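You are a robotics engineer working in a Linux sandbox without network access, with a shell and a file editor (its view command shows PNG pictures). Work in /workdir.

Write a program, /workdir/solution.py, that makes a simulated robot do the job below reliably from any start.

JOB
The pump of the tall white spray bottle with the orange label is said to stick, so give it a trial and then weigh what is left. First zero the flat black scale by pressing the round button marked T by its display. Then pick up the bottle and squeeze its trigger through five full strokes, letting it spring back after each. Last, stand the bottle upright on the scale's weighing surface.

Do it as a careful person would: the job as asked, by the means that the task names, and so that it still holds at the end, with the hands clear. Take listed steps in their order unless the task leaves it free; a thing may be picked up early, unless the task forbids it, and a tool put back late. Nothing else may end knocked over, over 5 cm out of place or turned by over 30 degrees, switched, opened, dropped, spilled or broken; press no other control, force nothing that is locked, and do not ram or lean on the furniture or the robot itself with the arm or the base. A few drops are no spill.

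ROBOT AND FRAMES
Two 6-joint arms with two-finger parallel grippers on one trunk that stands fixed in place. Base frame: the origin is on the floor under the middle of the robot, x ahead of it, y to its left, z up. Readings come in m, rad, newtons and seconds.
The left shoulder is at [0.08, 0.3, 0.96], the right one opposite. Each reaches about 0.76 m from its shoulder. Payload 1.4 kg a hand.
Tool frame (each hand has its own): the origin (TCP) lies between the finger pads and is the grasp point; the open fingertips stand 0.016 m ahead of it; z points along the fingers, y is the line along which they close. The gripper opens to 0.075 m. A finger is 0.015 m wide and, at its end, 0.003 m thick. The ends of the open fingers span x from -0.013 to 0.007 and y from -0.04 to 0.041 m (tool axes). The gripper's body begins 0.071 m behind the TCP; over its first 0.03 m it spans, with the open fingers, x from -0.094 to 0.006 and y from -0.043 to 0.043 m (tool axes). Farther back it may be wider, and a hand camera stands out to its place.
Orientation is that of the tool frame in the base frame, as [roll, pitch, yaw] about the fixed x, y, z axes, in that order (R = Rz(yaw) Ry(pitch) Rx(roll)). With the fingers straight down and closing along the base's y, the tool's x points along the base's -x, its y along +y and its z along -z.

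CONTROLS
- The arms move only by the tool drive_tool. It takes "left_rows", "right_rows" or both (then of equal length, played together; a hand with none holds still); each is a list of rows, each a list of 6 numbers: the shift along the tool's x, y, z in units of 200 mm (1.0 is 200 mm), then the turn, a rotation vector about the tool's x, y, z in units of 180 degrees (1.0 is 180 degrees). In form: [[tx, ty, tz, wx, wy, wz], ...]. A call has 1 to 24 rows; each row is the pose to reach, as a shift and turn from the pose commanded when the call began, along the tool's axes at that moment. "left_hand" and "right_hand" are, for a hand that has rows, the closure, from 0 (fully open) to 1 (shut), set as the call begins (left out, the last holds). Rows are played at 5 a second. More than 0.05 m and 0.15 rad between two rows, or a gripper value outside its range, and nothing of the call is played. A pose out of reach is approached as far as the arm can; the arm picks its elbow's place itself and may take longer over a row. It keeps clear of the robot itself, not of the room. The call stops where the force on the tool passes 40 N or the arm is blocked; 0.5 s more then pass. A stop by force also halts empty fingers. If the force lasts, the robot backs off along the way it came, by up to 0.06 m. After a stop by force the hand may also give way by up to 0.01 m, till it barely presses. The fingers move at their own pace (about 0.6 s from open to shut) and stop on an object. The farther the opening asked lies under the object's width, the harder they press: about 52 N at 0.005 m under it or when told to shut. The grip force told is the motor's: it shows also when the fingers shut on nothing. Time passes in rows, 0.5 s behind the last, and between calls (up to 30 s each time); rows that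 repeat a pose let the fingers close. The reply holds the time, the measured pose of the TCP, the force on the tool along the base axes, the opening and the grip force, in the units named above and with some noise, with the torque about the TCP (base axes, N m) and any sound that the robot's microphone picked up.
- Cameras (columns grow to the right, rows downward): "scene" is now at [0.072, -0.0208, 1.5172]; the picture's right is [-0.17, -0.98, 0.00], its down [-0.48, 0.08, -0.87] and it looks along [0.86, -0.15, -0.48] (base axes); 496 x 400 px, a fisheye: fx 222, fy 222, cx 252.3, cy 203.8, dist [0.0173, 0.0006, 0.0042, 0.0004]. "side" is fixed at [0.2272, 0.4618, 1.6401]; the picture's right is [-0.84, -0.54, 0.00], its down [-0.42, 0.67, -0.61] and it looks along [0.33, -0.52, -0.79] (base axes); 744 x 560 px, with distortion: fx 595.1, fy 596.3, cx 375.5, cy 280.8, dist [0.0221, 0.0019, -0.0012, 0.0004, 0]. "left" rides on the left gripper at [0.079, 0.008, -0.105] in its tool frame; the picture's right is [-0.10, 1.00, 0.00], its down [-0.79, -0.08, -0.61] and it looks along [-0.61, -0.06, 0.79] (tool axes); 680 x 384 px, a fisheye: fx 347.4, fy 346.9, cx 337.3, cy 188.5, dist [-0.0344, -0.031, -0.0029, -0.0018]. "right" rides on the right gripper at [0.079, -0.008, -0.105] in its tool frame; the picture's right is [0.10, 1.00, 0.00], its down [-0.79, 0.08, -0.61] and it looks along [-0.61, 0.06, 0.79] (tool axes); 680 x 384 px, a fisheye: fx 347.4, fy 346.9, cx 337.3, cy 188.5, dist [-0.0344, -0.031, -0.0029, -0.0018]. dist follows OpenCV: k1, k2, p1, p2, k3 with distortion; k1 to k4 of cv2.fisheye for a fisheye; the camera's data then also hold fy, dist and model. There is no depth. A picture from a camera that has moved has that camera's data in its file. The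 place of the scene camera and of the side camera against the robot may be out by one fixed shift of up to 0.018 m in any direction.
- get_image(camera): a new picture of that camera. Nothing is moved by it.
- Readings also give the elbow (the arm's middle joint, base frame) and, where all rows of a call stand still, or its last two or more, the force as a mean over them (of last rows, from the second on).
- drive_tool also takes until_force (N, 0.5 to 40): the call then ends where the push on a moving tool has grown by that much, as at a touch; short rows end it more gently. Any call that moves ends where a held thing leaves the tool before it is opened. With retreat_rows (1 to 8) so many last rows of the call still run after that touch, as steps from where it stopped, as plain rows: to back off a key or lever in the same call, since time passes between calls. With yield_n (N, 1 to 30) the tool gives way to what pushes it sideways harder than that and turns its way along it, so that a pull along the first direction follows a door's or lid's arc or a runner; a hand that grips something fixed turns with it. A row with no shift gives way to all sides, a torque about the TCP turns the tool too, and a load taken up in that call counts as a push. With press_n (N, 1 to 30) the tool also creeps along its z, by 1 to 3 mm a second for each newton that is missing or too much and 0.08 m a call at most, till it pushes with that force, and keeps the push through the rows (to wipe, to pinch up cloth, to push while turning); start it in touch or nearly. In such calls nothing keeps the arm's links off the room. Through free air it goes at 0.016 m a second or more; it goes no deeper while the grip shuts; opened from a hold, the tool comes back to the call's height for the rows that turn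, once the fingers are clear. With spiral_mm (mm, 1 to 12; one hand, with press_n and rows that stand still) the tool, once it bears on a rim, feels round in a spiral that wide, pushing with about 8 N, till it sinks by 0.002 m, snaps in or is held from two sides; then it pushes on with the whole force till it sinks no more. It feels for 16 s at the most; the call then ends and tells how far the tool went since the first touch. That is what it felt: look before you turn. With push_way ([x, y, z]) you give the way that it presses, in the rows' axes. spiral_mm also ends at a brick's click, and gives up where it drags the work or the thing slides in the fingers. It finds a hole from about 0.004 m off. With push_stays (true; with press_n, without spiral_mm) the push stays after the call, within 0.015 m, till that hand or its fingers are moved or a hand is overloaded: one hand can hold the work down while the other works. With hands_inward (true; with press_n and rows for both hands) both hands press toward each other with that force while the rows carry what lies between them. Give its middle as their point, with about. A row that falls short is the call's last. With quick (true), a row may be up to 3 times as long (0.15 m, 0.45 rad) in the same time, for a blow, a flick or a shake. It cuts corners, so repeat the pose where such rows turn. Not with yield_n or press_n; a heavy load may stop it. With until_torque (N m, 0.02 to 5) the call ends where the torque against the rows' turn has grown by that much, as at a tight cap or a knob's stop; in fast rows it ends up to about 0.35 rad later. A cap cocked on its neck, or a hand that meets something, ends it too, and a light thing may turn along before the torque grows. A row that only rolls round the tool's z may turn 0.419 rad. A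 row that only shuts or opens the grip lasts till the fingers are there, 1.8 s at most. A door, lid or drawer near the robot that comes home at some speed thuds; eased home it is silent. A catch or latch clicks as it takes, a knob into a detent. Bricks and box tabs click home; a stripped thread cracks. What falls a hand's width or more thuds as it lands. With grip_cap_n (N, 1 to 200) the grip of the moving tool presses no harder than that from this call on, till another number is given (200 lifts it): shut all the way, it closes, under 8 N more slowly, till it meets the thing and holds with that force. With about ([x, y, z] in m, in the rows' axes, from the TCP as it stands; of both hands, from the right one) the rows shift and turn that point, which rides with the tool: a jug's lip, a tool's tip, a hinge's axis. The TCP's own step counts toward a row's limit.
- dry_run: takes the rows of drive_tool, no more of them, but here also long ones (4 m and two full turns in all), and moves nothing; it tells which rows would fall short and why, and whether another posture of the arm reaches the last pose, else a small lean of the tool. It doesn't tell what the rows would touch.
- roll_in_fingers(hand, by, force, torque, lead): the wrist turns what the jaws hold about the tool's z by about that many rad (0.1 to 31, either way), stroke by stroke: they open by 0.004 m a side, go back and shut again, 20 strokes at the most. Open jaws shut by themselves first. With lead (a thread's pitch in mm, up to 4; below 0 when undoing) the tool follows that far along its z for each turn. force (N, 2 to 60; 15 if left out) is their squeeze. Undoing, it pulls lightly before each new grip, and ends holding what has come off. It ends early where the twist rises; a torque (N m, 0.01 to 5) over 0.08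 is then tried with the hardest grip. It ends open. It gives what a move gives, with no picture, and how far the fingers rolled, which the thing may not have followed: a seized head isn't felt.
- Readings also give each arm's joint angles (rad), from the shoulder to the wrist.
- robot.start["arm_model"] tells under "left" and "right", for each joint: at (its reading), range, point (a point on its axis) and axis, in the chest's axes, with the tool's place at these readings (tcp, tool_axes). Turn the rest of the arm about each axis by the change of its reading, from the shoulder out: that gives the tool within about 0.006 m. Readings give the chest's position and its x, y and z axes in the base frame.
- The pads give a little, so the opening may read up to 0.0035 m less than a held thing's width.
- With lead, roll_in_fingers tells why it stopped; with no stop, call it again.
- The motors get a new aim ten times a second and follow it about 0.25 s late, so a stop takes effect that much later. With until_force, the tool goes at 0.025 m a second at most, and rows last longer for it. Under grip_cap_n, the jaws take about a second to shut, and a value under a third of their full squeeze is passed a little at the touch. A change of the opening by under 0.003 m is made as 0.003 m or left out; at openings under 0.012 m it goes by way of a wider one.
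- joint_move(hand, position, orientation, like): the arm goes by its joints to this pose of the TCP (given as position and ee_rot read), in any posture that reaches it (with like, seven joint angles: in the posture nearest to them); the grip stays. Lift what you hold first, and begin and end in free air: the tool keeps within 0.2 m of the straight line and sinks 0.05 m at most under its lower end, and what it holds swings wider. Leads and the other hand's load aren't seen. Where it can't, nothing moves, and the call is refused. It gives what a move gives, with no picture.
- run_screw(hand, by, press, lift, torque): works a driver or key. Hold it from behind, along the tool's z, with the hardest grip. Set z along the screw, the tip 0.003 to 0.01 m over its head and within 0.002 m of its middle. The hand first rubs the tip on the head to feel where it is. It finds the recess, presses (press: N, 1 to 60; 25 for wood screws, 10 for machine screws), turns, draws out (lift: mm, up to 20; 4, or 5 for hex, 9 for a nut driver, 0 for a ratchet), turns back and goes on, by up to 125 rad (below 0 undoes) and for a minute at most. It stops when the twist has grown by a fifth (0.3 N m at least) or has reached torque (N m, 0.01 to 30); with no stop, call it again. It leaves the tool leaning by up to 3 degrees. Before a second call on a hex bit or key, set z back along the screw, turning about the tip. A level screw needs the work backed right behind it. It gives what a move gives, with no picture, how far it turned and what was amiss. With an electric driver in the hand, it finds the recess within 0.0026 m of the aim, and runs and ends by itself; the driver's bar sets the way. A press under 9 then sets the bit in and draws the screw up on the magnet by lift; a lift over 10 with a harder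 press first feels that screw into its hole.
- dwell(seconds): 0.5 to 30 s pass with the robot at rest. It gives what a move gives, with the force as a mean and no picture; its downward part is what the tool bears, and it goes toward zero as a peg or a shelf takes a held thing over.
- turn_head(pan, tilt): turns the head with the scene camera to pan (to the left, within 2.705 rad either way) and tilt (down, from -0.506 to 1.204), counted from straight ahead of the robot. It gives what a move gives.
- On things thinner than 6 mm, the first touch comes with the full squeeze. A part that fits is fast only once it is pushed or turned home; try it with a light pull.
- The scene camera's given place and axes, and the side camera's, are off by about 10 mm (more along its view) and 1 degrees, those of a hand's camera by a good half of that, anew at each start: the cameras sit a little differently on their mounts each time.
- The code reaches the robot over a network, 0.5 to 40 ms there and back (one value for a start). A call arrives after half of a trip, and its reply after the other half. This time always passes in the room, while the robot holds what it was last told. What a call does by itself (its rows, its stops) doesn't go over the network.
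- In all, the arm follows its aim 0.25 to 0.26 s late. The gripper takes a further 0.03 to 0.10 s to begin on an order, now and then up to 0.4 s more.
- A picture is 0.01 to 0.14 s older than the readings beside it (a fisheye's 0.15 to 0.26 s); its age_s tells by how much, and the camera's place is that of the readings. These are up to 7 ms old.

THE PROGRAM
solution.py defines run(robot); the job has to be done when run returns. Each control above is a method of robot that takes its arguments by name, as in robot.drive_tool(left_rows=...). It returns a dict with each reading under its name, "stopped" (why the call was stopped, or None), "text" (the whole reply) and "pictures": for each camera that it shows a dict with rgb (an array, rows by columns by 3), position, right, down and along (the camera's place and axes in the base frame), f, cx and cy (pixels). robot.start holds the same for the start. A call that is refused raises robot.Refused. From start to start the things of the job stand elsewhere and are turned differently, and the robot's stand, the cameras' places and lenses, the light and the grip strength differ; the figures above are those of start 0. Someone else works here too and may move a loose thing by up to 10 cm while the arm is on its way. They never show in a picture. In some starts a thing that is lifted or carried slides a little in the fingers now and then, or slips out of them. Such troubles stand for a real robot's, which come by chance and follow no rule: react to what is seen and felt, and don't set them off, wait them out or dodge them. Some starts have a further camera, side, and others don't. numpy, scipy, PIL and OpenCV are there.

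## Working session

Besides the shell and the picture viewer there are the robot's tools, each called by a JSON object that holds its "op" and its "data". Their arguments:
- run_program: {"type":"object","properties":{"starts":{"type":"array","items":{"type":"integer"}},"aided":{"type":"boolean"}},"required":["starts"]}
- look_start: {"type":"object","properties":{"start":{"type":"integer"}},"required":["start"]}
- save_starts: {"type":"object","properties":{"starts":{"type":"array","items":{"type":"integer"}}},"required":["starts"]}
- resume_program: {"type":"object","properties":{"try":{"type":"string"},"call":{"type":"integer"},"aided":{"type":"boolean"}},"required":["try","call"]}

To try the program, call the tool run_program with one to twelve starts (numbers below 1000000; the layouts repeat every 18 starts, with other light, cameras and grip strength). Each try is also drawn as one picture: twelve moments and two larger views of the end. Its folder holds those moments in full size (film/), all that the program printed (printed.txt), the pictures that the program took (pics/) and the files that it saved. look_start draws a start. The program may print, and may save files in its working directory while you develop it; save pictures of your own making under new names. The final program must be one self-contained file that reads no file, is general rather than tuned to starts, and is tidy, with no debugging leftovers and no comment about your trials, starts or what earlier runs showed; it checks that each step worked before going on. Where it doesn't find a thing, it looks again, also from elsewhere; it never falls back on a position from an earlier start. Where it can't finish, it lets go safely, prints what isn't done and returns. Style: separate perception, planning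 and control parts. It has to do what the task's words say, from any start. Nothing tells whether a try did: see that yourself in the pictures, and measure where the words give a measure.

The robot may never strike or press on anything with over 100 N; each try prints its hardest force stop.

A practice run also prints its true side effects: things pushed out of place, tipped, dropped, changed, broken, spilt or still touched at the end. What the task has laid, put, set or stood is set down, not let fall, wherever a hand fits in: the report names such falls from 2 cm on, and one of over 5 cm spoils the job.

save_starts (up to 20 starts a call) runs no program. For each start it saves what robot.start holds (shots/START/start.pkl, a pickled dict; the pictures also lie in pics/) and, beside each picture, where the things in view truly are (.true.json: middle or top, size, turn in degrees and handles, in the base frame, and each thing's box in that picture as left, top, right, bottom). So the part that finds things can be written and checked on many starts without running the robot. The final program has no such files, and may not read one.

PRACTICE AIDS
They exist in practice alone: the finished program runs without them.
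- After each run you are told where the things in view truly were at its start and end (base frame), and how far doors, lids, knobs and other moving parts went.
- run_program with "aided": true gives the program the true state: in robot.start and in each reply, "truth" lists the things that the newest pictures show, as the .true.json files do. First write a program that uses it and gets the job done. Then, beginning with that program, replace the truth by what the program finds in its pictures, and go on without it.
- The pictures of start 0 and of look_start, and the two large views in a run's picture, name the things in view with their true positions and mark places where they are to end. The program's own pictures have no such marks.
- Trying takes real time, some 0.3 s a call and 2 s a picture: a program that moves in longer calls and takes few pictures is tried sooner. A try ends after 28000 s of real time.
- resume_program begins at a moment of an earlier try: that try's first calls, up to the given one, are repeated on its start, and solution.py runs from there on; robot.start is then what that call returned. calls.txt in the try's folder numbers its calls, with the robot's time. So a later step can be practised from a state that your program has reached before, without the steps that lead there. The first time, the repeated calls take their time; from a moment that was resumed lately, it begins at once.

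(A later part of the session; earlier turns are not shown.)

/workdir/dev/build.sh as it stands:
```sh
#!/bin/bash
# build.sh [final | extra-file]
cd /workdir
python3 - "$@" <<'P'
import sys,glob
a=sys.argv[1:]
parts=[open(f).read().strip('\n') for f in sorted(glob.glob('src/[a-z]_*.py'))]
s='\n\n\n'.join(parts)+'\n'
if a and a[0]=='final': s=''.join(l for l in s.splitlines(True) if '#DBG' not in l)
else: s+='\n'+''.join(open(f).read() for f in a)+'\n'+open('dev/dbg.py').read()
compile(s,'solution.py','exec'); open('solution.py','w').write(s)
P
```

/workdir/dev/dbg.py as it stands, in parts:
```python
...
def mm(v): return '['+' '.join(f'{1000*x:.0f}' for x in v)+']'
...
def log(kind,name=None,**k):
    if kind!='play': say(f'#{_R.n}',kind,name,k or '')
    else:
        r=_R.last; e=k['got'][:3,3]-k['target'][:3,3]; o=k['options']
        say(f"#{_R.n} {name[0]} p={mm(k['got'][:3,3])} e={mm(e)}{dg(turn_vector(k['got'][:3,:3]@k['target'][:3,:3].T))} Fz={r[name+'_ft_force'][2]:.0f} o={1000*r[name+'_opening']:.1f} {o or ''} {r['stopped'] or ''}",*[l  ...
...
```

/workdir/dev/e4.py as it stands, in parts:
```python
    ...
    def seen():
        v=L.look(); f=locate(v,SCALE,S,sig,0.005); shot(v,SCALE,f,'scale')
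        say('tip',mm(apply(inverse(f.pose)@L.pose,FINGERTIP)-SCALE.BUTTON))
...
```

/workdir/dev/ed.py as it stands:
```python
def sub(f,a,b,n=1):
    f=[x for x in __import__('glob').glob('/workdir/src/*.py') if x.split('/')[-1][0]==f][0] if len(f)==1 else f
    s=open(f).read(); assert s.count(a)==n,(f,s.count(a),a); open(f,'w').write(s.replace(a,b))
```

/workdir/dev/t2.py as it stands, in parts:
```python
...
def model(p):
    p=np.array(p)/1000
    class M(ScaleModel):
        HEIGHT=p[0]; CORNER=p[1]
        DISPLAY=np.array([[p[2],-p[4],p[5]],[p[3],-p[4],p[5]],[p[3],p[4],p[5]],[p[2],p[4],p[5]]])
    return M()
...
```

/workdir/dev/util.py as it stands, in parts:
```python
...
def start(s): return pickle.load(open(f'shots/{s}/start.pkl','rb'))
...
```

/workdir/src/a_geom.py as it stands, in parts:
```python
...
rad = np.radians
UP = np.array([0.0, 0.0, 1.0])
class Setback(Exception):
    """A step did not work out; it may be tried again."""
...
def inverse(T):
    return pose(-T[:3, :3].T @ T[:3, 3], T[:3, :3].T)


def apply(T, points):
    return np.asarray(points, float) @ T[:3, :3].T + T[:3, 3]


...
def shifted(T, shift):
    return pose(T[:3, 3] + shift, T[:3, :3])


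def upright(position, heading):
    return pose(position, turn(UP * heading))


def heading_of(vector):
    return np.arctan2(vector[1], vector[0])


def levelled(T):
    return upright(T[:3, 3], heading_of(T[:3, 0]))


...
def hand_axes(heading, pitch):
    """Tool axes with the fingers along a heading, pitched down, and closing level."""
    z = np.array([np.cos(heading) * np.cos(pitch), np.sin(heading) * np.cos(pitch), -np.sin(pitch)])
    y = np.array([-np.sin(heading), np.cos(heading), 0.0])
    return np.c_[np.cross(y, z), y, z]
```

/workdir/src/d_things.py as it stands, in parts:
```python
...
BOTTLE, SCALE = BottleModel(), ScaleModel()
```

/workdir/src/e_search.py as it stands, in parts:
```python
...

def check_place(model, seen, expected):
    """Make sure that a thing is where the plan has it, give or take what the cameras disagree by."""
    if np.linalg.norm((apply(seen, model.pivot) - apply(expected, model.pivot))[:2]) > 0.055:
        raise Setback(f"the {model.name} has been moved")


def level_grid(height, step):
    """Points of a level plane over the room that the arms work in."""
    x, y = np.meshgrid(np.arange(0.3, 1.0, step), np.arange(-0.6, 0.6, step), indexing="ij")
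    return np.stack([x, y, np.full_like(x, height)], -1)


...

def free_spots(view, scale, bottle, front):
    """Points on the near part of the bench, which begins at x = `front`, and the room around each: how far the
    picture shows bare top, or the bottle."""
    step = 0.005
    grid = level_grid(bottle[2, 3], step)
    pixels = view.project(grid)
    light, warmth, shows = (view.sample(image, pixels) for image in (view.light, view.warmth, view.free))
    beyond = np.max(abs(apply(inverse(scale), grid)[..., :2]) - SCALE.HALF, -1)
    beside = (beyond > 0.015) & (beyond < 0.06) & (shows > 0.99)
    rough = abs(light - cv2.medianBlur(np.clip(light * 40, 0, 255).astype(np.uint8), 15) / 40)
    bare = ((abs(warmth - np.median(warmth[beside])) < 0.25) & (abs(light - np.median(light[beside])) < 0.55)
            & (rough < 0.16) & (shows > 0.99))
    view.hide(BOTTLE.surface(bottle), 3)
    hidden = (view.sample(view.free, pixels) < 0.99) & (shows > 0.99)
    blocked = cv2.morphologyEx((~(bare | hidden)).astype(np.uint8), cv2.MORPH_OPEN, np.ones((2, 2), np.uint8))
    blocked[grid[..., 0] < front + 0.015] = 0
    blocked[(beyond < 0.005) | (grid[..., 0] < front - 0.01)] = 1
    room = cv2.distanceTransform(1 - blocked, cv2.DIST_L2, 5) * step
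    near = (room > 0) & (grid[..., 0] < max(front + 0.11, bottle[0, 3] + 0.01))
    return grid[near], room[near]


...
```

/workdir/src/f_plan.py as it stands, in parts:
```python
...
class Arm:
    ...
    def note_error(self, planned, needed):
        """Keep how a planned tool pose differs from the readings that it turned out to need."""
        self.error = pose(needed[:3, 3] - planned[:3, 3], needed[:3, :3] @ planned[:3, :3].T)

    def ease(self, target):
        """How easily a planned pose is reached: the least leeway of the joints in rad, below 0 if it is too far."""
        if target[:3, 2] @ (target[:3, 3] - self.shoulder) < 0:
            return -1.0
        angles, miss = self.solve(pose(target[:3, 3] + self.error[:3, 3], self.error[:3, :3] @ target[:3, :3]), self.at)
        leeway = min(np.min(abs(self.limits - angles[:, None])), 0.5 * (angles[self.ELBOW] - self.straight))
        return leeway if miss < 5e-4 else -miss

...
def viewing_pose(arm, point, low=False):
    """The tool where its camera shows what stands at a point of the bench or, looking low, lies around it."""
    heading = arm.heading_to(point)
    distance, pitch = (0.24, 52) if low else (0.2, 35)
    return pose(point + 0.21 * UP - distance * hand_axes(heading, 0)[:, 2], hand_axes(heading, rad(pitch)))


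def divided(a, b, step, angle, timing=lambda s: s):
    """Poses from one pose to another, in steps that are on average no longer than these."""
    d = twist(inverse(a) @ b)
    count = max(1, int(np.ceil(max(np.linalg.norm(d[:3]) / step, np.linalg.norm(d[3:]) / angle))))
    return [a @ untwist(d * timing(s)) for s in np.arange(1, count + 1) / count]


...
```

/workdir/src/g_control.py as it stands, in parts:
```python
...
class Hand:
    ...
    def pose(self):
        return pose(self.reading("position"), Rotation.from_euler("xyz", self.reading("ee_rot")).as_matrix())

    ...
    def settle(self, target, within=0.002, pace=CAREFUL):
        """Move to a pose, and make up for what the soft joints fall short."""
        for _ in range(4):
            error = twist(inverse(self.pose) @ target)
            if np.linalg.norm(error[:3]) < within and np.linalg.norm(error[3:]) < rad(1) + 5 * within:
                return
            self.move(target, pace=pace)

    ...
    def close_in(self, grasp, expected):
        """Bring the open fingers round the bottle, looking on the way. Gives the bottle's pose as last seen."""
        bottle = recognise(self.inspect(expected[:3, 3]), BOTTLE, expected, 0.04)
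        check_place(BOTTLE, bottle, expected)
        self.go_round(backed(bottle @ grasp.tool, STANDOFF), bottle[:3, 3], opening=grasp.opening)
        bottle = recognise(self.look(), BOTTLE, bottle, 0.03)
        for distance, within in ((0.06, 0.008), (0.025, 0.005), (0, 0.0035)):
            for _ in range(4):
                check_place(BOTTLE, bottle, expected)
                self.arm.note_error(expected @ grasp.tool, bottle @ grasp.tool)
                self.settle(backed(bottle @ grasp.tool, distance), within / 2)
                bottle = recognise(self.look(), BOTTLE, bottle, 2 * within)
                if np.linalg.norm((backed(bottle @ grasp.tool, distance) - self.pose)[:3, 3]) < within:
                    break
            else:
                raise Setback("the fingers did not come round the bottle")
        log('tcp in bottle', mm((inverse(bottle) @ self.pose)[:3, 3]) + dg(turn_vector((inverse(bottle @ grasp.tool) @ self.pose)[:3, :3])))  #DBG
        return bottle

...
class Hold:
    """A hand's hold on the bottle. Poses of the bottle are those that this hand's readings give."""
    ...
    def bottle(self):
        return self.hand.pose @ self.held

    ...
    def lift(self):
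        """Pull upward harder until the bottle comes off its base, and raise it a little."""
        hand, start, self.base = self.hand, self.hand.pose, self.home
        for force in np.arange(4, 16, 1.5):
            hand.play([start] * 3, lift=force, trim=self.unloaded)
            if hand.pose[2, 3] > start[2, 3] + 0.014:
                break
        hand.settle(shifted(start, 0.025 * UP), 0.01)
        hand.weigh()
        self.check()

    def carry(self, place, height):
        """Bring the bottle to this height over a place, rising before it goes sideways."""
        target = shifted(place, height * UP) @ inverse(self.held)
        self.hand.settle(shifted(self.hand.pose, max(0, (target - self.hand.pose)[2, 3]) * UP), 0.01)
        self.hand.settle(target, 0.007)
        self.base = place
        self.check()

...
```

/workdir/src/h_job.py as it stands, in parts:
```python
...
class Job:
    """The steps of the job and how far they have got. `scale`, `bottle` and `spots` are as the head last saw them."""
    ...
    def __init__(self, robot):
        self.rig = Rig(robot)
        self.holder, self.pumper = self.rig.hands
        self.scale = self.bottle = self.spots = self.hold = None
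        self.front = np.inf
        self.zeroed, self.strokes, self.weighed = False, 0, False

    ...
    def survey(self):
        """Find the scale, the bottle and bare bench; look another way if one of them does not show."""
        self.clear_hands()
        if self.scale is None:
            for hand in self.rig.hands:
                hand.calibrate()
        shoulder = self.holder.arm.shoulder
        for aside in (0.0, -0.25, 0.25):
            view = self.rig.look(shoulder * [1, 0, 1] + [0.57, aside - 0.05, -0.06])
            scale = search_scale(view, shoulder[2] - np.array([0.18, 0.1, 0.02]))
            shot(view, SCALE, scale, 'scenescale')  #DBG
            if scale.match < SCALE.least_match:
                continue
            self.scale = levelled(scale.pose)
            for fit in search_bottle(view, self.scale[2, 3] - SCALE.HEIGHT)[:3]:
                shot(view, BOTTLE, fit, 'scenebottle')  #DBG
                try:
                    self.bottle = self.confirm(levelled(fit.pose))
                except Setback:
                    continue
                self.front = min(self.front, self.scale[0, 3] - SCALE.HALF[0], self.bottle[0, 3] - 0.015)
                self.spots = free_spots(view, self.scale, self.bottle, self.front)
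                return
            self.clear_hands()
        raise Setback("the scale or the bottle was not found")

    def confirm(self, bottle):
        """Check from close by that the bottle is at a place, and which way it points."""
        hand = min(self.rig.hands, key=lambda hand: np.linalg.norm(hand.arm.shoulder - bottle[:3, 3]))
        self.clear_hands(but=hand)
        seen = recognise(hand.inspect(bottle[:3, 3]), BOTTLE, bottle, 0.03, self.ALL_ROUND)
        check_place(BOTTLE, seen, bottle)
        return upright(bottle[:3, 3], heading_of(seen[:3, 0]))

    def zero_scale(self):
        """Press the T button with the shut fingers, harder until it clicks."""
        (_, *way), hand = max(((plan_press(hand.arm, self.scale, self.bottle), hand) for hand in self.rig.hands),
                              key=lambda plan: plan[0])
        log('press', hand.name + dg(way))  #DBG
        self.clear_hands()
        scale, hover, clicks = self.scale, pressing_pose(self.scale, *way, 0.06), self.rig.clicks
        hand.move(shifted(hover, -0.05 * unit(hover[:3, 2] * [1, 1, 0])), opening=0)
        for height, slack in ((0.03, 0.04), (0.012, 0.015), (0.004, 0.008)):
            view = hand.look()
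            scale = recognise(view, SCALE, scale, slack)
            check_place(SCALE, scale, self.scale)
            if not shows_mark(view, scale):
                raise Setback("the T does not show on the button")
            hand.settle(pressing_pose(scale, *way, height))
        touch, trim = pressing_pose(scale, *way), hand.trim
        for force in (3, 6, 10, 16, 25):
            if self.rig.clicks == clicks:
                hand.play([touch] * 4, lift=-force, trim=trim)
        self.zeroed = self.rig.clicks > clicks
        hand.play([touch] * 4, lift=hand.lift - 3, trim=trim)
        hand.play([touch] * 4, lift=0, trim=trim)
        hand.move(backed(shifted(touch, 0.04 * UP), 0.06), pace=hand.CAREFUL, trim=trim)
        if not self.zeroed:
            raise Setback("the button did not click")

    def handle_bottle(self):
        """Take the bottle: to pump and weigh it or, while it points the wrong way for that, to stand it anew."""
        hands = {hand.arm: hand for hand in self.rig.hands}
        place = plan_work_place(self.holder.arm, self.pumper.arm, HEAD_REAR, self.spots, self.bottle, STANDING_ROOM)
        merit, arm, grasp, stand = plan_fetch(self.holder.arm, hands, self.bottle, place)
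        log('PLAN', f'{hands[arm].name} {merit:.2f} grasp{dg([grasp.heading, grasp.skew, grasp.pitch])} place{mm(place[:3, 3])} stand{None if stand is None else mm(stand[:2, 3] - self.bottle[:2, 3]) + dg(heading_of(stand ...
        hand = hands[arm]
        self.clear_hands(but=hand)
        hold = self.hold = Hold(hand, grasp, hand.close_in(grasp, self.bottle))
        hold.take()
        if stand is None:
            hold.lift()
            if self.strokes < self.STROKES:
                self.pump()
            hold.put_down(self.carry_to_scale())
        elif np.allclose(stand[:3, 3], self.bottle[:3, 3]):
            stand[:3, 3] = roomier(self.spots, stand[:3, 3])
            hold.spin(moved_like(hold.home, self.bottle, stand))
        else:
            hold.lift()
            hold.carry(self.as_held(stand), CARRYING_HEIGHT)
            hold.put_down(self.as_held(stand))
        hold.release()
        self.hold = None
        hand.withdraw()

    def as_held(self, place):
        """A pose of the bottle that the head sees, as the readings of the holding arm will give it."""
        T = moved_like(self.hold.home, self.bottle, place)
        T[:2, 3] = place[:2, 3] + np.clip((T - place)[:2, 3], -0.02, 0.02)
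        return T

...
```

```bash
cd /workdir && python3 - <<'P'
exec(open('/workdir/dev/ed.py').read())
s=open('src/e_search.py').read()
i,j=s.index('def check_place'),s.index('def level_grid')
s=s[:i]+'''def displacement(model, seen, expected):
    """How far, seen from above, a thing lies from where it was expected."""
    return (apply(seen, model.pivot) - apply(expected, model.pivot))[:2]


'''+s[j:]
i=s.index('def free_spots')
s=s[:i]+'''def on_its_base(view, scale, bottle):
    """A bottle that was sought on the bench, moved along the line of sight if it stands on the scale instead."""
    sight = apply(bottle, BOTTLE.pivot) - view.pose[:3, 3]
    raised = shifted(bottle, sight / sight[2] * (scale - bottle)[2, 3])
    return raised if np.all(abs(inverse(scale) @ raised)[:2, 3] < SCALE.HALF) else bottle


'''+s[i:]
open('src/e_search.py','w').write(s)
s=open('src/f_plan.py').read()
i,j=s.index('    distance, pitch = (0.24, 52)'),s.index('def divided')
s=s[:i]+'''    nearest, pitch = (0.24, 52) if low else (0.2, 35)
    tools = [pose(point + 0.21 * UP - distance * hand_axes(heading, 0)[:, 2], hand_axes(heading, rad(pitch)))
             for distance in nearest + np.arange(0, 0.25, 0.02)]
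    return max(tools, key=lambda tool: min(arm.ease(tool), 0.3))


'''+s[j:]
open('src/f_plan.py','w').write(s)
sub('f','self.error = pose(needed[:3, 3] - planned[:3, 3], needed[:3, :3] @ planned[:3, :3].T)','self.error = pose(np.clip((needed - planned)[:3, 3], -0.04, 0.04), needed[:3, :3] @ planned[:3, :3].T)')
sub('g','''        check_place(BOTTLE, bottle, expected)
        self.go_round''','''        self.go_round''')
sub('g','''                check_place(BOTTLE, bottle, expected)
''','')
sub('g','''        hand.settle(shifted(start, 0.025 * UP), 0.01)
''','''        self.rise_to(start[2, 3] + 0.025)
''')
sub('g','''    def carry(self, place, height):''','''    def rise_to(self, height):
        self.hand.settle(shifted(self.hand.pose, max(0, height - self.hand.pose[2, 3]) * UP), 0.01)

    def carry(self, place, height):''')
sub('g','''        self.hand.settle(shifted(self.hand.pose, max(0, (target - self.hand.pose)[2, 3]) * UP), 0.01)
''','''        self.rise_to(target[2, 3])
''')
sub('h','self.bottle = self.confirm(levelled(fit.pose))','self.bottle = self.confirm(on_its_base(view, self.scale, levelled(fit.pose)))')
sub('h','''        check_place(BOTTLE, seen, bottle)
        return upright(bottle[:3, 3], heading_of(seen[:3, 0]))
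''','''        if np.linalg.norm(displacement(BOTTLE, seen, bottle)) > 0.08:
            raise Setback("the bottle is elsewhere")
        return upright(bottle[:3, 3], heading_of(seen[:3, 0]))

    def check_unmoved(self, model, seen, expected):
        """A thing that a hand does not find where the head saw it has been moved, unless the cameras have
        disagreed by as much before."""
        offset = displacement(model, seen, expected)
        usual = np.linalg.norm(offset) < 0.04 or any(np.linalg.norm(offset - old) < 0.02 for old in self.offsets)
        self.offsets.append(offset)
        log('offset', mm(offset))  #DBG
        if not usual:
            raise Setback(f"the {model.name} has been moved")
''')
sub('h','self.front = np.inf\n','self.front, self.offsets = np.inf, []\n')
sub('h','check_place(SCALE, scale, self.scale)','self.check_unmoved(SCALE, scale, self.scale)')
sub('h','''        hold = self.hold = Hold(hand, grasp, hand.close_in(grasp, self.bottle))
''','''        seen = hand.close_in(grasp, self.bottle)
        self.check_unmoved(BOTTLE, seen, self.bottle)
        hold = self.hold = Hold(hand, grasp, seen)
''')
sub('h','-0.02, 0.02)','-0.03, 0.03)')
sub('e','grid = level_grid(bottle[2, 3], step)','grid = level_grid(scale[2, 3] - SCALE.HEIGHT, step)')
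P
cat > dev/moved.py <<'P'
# jumps in the truth while no hand holds anything
import pickle,sys,numpy as np
for d in sys.argv[1:]:
    c=pickle.load(open(d+'/calls.pkl','rb')); last={}; busy=False
    for n,(k,a,r) in enumerate(c):
        if any(0.01<r.get(h+'_opening',1)<0.04 for h in('left','right')): last.pop('spray bottle',None); busy=True
        elif 'left_opening' in r: busy=False
        names=[t['name'] for t in r.get('truth',[])]
        for t in r.get('truth',[]):
            if 'size' in t and 'centre' in t and names.count(t['name'])==1 and t['name'] not in('big nut','long bolt') and not(busy and t['name']=='spray bottle'):
                p=np.array(t['centre'])
                if t['name'] in last and np.linalg.norm(p-last[t['name']])>.015: print(d,n,t['name'],last[t['name']],p)
                last[t['name']]=p
P
python3 dev/moved.py runs/01[01]_* runs/009* | cut -c1-130 | head -20; dev/build.sh
```

```text
runs/009_start4 173 spray bottle [ 0.552 -0.183  0.997] [ 0.539 -0.097  0.993]
runs/009_start4 174 spray bottle [ 0.539 -0.097  0.993] [-0.035 -0.513  0.027]
```

```bash
cd /workdir && cat > dev/inject.py <<'P'
# emulate "someone moved it": the program's belief is offset until some look
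_I={'left':None}
_rec,_adv,_hb,_zs=recognise,Job.advance,Job.handle_bottle,Job.zero_scale
def recognise(view,model,guess,slack,turns=(0.0,)):
    if _I['left'] and model is _I['model']:
        _I['left']-=1; return shifted(_rec(view,model,shifted(guess,-_I['d']),slack,turns),_I['d'])
    return _rec(view,model,guess,slack,turns)
def _fake(job,model):
    if model.name in _I: return
    _I[model.name]=1; r=np.random.default_rng(int(1e4*abs(job.rig.robot.start['left_position'][0]+job.rig.robot.start['right_position'][2]))+len(model.name))
    a=r.uniform(0,2*np.pi); d=r.uniform(.04,.1)*np.array([np.cos(a),np.sin(a),0]); n=int(r.integers(0,3 if model is BOTTLE else 1))
    _I.update(model=model,d=d,left=n); log('PLAN',f'INJECT {model.name} {mm(d)} looks {n}')
    setattr(job,model.name,shifted(getattr(job,model.name),d))
def handle_bottle(s): _fake(s,BOTTLE); _hb(s)
def zero_scale(s): _fake(s,SCALE); _zs(s)
Job.handle_bottle,Job.zero_scale=handle_bottle,zero_scale
P
dev/build.sh dev/inject.py
```

```text
(no output)
```

{"op": "run_program", "data": {"starts": [113,117,118,122], "aided": true}}

```text
start 113: the program ran to its end; ended at 383 s after 254 calls; force stops 0; side effects: none; picture: runs/012_start113/film.png
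truly, at the start (base frame, m): parts scale tare button middle [0.529, 0.095, 0.879], slid to -0.0 (shut 0.0, open 0.002); spray bottle middle [0.642, -0.155, 0.995], turned -162.0 degrees; spray bottle trigger middle [0.677, -0.144, 1.085], turned to -0.0 degrees (shut 0.0, open 20.0); parts scale pan top [0.633, 0.15, 0.878], turned -90.0 degrees; parts scale middle [0.615, 0.15, 0.869], turned -90.0 degrees; big nut middle [0.55, 0.53, 0.864], turned -50.0 degrees; long bolt middle [0.591, 0.581, 0.865], turned 20.0 degrees; big nut middle [0.66, 0.535, 0.864], turned -90.0 degrees; big nut middle [0.642, 0.555, 0.864], turned -70.0 degrees; wire brush middle [0.756, 0.32, 0.88], turned -88.0 degrees; right workbench drawer middle [0.729, -0.319, 0.735], slid to 0.0 (shut 0.0, open 0.544); left workbench drawer middle [0.729, 0.419, 0.735], slid to 0.0 (shut 0.0, open 0.544); cross screwdriver middle [0.775, -0.33, 0.875], turned 98.0 degrees; long bolt middle [0.698, 0.568, 0.865], turned -98.0 degrees; long bolt middle [0.647, 0.618, 0.865], turned -138.0 degrees; hammer middle [0.798, -0.04, 0.876], turned -93.0 degrees
truly, at the end (base frame, m): parts scale tare button middle [0.529, 0.095, 0.879], slid to -0.0 (shut 0.0, open 0.002); spray bottle middle [0.638, 0.15, 1.013], turned 161.0 degrees; spray bottle trigger middle [0.673, 0.138, 1.103], turned to -0.0 degrees (shut 0.0, open 20.0); parts scale pan top [0.633, 0.15, 0.878], turned -90.0 degrees; parts scale middle [0.615, 0.15, 0.869], turned -90.0 degrees; big nut middle [0.55, 0.53, 0.864], turned -50.0 degrees; long bolt middle [0.591, 0.581, 0.865], turned 20.0 degrees; big nut middle [0.642, 0.555, 0.864], turned -70.0 degrees; big nut middle [0.66, 0.535, 0.864], turned -90.0 degrees
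truly, parts that move: parts scale tare button slides from 0 (shut) to 2 (open) mm: -0 at the start, -0 to 2 on the way, -0 at the end; spray bottle trigger turns from 0 (shut) to 20 (open) degrees: -0 at the start, -0 to 20 on the way, -0 at the end; right workbench drawer slides from 0 (shut) to 544 (open) mm: 0 at the start, 0 to 0 on the way, 0 at the end; left workbench drawer slides from 0 (shut) to 544 (open) mm: 0 at the start, 0 to 0 on the way, 0 at the end; bracket bolt turns from 0 (shut) to 200 (open) degrees: 0 at the start, 0 to 0 on the way, 0 at the end; started nail slides from 0 (shut) to 24 (open) mm: 0 at the start, 0 to 0 on the way, 0 at the end; started screw turns from 0 (shut) to 1656 (open) degrees: 0 at the start, 0 to 0 on the way, 0 at the end; ultrasonic bath timer knob turns from 0 (shut) to 270 (open) degrees: 0 at the start, 0 to 0 on the way, 0 at the end
Setback: the scale has been moved
Setback: the bottle has been moved
Setback: the right arm was stopped: stopped in row 4 (right hand): the held thing left the tool; the commanded pose is now the measured one
Setback: the left arm was stopped: stopped in row 3 (left hand): the held thing left the tool; the commanded pose is now the measured one
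Done.
calls 254 t=383 cpu=104

start 117: the program ran to its end; ended at 266 s after 171 calls; force stops 0; side effects: none; picture: runs/012_start117/film.png
truly, at the start (base frame, m): parts scale tare button middle [0.579, 0.095, 0.879], slid to -0.0 (shut 0.0, open 0.002); spray bottle middle [0.591, -0.103, 0.995], turned -137.0 degrees; spray bottle trigger middle [0.618, -0.078, 1.085], turned to -0.0 degrees (shut 0.0, open 20.0); parts scale pan top [0.683, 0.15, 0.878], turned -90.0 degrees; parts scale middle [0.665, 0.15, 0.869], turned -90.0 degrees; big nut middle [0.6, 0.53, 0.864], turned -50.0 degrees; long bolt middle [0.641, 0.581, 0.865], turned 20.0 degrees; big nut middle [0.692, 0.555, 0.864], turned -70.0 degrees; big nut middle [0.71, 0.535, 0.864], turned -90.0 degrees; wire brush middle [0.806, 0.32, 0.88], turned -88.0 degrees; right workbench drawer middle [0.779, -0.319, 0.735], slid to 0.0 (shut 0.0, open 0.544); left workbench drawer middle [0.779, 0.419, 0.735], slid to 0.0 (shut 0.0, open 0.544); cross screwdriver middle [0.825, -0.33, 0.875], turned 98.0 degrees; long bolt middle [0.697, 0.618, 0.865], turned -138.0 degrees; long bolt middle [0.748, 0.568, 0.865], turned -98.0 degrees
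truly, at the end (base frame, m): parts scale tare button middle [0.579, 0.095, 0.879], slid to -0.0 (shut 0.0, open 0.002); spray bottle middle [0.689, 0.151, 1.013], turned 162.0 degrees; spray bottle trigger middle [0.724, 0.139, 1.103], turned to -0.0 degrees (shut 0.0, open 20.0); parts scale pan top [0.683, 0.15, 0.878], turned -90.0 degrees; big nut middle [0.6, 0.53, 0.864], turned -50.0 degrees; parts scale middle [0.665, 0.15, 0.869], turned -90.0 degrees
truly, parts that move: parts scale tare button slides from 0 (shut) to 2 (open) mm: -0 at the start, -0 to 2 on the way, -0 at the end; spray bottle trigger turns from 0 (shut) to 20 (open) degrees: -0 at the start, -0 to 20 on the way, -0 at the end; right workbench drawer slides from 0 (shut) to 544 (open) mm: 0 at the start, 0 to 0 on the way, 0 at the end; left workbench drawer slides from 0 (shut) to 544 (open) mm: 0 at the start, 0 to 0 on the way, 0 at the end; bracket bolt turns from 0 (shut) to 200 (open) degrees: 0 at the start, 0 to 0 on the way, 0 at the end; started nail slides from 0 (shut) to 24 (open) mm: 0 at the start, 0 to 0 on the way, 0 at the end; started screw turns from 0 (shut) to 1656 (open) degrees: 0 at the start, 0 to 0 on the way, 0 at the end; ultrasonic bath power button slides from 0 (shut) to 2 (open) mm: -0 at the start, -0 to -0 on the way, -0 at the end
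Setback: the scale has been moved
Setback: the bottle has been moved
Done.
calls 171 t=266 cpu=71

start 118: the program ran to its end; ended at 367 s after 230 calls; force stops 0; side effects: none; picture: runs/012_start118/film.png
truly, at the start (base frame, m): parts scale tare button middle [0.579, -0.005, 0.879], slid to -0.0 (shut 0.0, open 0.002); spray bottle middle [0.644, -0.172, 0.995], turned -151.0 degrees; spray bottle trigger middle [0.676, -0.154, 1.085], turned to -0.0 degrees (shut 0.0, open 20.0); parts scale pan top [0.683, 0.05, 0.878], turned -90.0 degrees; big nut middle [0.6, 0.43, 0.864], turned -50.0 degrees; long bolt middle [0.641, 0.481, 0.865], turned 20.0 degrees; big nut middle [0.692, 0.455, 0.864], turned -70.0 degrees; big nut middle [0.71, 0.435, 0.864], turned -90.0 degrees; parts scale middle [0.665, 0.05, 0.869], turned -90.0 degrees; long bolt middle [0.697, 0.518, 0.865], turned -138.0 degrees; vice jaw middle [0.535, 0.65, 0.93], slid to 0.0 (shut 0.0, open 0.08); long bolt middle [0.748, 0.468, 0.865], turned -98.0 degrees; left workbench drawer middle [0.779, 0.319, 0.735], slid to 0.0 (shut 0.0, open 0.544); wire brush middle [0.806, 0.22, 0.88], turned -88.0 degrees; right workbench drawer middle [0.779, -0.419, 0.735], slid to 0.0 (shut 0.0, open 0.544); long bolt middle [0.782, 0.498, 0.865], turned -76.0 degrees
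truly, at the end (base frame, m): parts scale tare button middle [0.579, -0.005, 0.879], slid to -0.0 (shut 0.0, open 0.002); spray bottle middle [0.688, 0.053, 1.013], turned 162.0 degrees; spray bottle trigger middle [0.723, 0.042, 1.103], turned to -0.0 degrees (shut 0.0, open 20.0); parts scale pan top [0.683, 0.05, 0.878], turned -90.0 degrees; big nut middle [0.6, 0.43, 0.864], turned -50.0 degrees; long bolt middle [0.641, 0.481, 0.865], turned 20.0 degrees; big nut middle [0.692, 0.455, 0.864], turned -70.0 degrees; big nut middle [0.71, 0.435, 0.864], turned -90.0 degrees; parts scale middle [0.665, 0.05, 0.869], turned -90.0 degrees
truly, parts that move: parts scale tare button slides from 0 (shut) to 2 (open) mm: -0 at the start, -0 to 2 on the way, -0 at the end; spray bottle trigger turns from 0 (shut) to 20 (open) degrees: -0 at the start, -0 to 20 on the way, -0 at the end; vice jaw slides from 0 (shut) to 80 (open) mm: 0 at the start, 0 to 0 on the way, 0 at the end; left workbench drawer slides from 0 (shut) to 544 (open) mm: 0 at the start, 0 to 0 on the way, 0 at the end; right workbench drawer slides from 0 (shut) to 544 (open) mm: 0 at the start, 0 to 0 on the way, 0 at the end; vice screw bar turns from 0 (shut) to 200 (open) degrees: 0 at the start, 0 to 0 on the way, 0 at the end; started nail slides from 0 (shut) to 24 (open) mm: 0 at the start, 0 to 0 on the way, 0 at the end; bracket bolt turns from 0 (shut) to 200 (open) degrees: 0 at the start, 0 to 0 on the way, 0 at the end
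Setback: the scale is not where it was expected
Setback: the bottle is not where it was expected
Setback: the left arm was stopped: stopped in row 4 (left hand): the held thing left the tool; the commanded pose is now the measured one
Setback: the left arm was stopped: stopped in row 5 (left hand): the held thing left the tool; the commanded pose is now the measured one
Done.
calls 230 t=367 cpu=92

start 122: the program ran to its end; ended at 317 s after 212 calls; force stops 0; side effects: none; picture: runs/012_start122/film.png
truly, at the start (base frame, m): parts scale tare button middle [0.529, -0.005, 0.879], slid to -0.0 (shut 0.0, open 0.002); spray bottle middle [0.554, -0.284, 0.995], turned -27.0 degrees; spray bottle trigger middle [0.521, -0.267, 1.085], turned to -0.0 degrees (shut 0.0, open 20.0); parts scale pan top [0.633, 0.05, 0.878], turned -90.0 degrees; big nut middle [0.55, 0.43, 0.864], turned -50.0 degrees; long bolt middle [0.591, 0.481, 0.865], turned 20.0 degrees; big nut middle [0.642, 0.455, 0.864], turned -70.0 degrees; big nut middle [0.66, 0.435, 0.864], turned -90.0 degrees; parts scale middle [0.615, 0.05, 0.869], turned -90.0 degrees; long bolt middle [0.647, 0.518, 0.865], turned -138.0 degrees; long bolt middle [0.698, 0.468, 0.865], turned -98.0 degrees; vice jaw middle [0.485, 0.65, 0.93], slid to 0.0 (shut 0.0, open 0.08); left workbench drawer middle [0.729, 0.319, 0.735], slid to 0.0 (shut 0.0, open 0.544); wire brush middle [0.756, 0.22, 0.88], turned -88.0 degrees; long bolt middle [0.732, 0.498, 0.865], turned -76.0 degrees; sprocket middle [0.8, 0.46, 0.868], turned -90.0 degrees
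truly, at the end (base frame, m): parts scale tare button middle [0.529, -0.005, 0.879], slid to -0.0 (shut 0.0, open 0.002); spray bottle middle [0.638, 0.051, 1.013], turned 160.0 degrees; spray bottle trigger middle [0.673, 0.039, 1.103], turned to -0.0 degrees (shut 0.0, open 20.0); parts scale pan top [0.633, 0.05, 0.878], turned -90.0 degrees; big nut middle [0.55, 0.43, 0.864], turned -50.0 degrees; long bolt middle [0.591, 0.481, 0.865], turned 20.0 degrees; big nut middle [0.642, 0.455, 0.864], turned -70.0 degrees; big nut middle [0.66, 0.435, 0.864], turned -90.0 degrees; parts scale middle [0.615, 0.05, 0.869], turned -90.0 degrees; long bolt middle [0.647, 0.518, 0.865], turned -138.0 degrees; long bolt middle [0.698, 0.468, 0.865], turned -98.0 degrees
truly, parts that move: parts scale tare button slides from 0 (shut) to 2 (open) mm: -0 at the start, -0 to 2 on the way, -0 at the end; spray bottle trigger turns from 0 (shut) to 20 (open) degrees: -0 at the start, -0 to 20 on the way, -0 at the end; vice jaw slides from 0 (shut) to 80 (open) mm: 0 at the start, 0 to 0 on the way, 0 at the end; left workbench drawer slides from 0 (shut) to 544 (open) mm: 0 at the start, 0 to 0 on the way, 0 at the end; vice screw bar turns from 0 (shut) to 200 (open) degrees: 0 at the start, 0 to 0 on the way, 0 at the end; started screw turns from 0 (shut) to 1656 (open) degrees: 0 at the start, 0 to 0 on the way, 0 at the end; bracket bolt turns from 0 (shut) to 200 (open) degrees: 0 at the start, 0 to 0 on the way, 0 at the end; right workbench drawer slides from 0 (shut) to 544 (open) mm: 0 at the start, 0 to 0 on the way, 0 at the end
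Setback: the scale is not where it was expected
Setback: the bottle is not where it was expected
Done.
calls 212 t=317 cpu=78
```

```bash
cd /workdir && ls && wc -l src/*.py && cat dev/build.sh
```

```text
crop.py
dev
mont.py
pics
runs
shots
solution.py
src
start0
summ.py
v
   82 src/a_geom.py
  190 src/b_view.py
   37 src/c_models.py
  146 src/d_things.py
  178 src/e_search.py
  228 src/f_plan.py
  264 src/g_control.py
  240 src/h_job.py
 1365 total
#!/bin/bash
# build.sh [final | extra-file]
cd /workdir
python3 - "$@" <<'P'
import sys,glob
a=sys.argv[1:]
parts=[open(f).read().strip('\n') for f in sorted(glob.glob('src/[a-z]_*.py'))]
s='\n\n\n'.join(parts)+'\n'
if a and a[0]=='final': s=''.join(l for l in s.splitlines(True) if '#DBG' not in l)
else: s+='\n'+''.join(open(f).read() for f in a)+'\n'+open('dev/dbg.py').read()
compile(s,'solution.py','exec'); open('solution.py','w').write(s)
P
```

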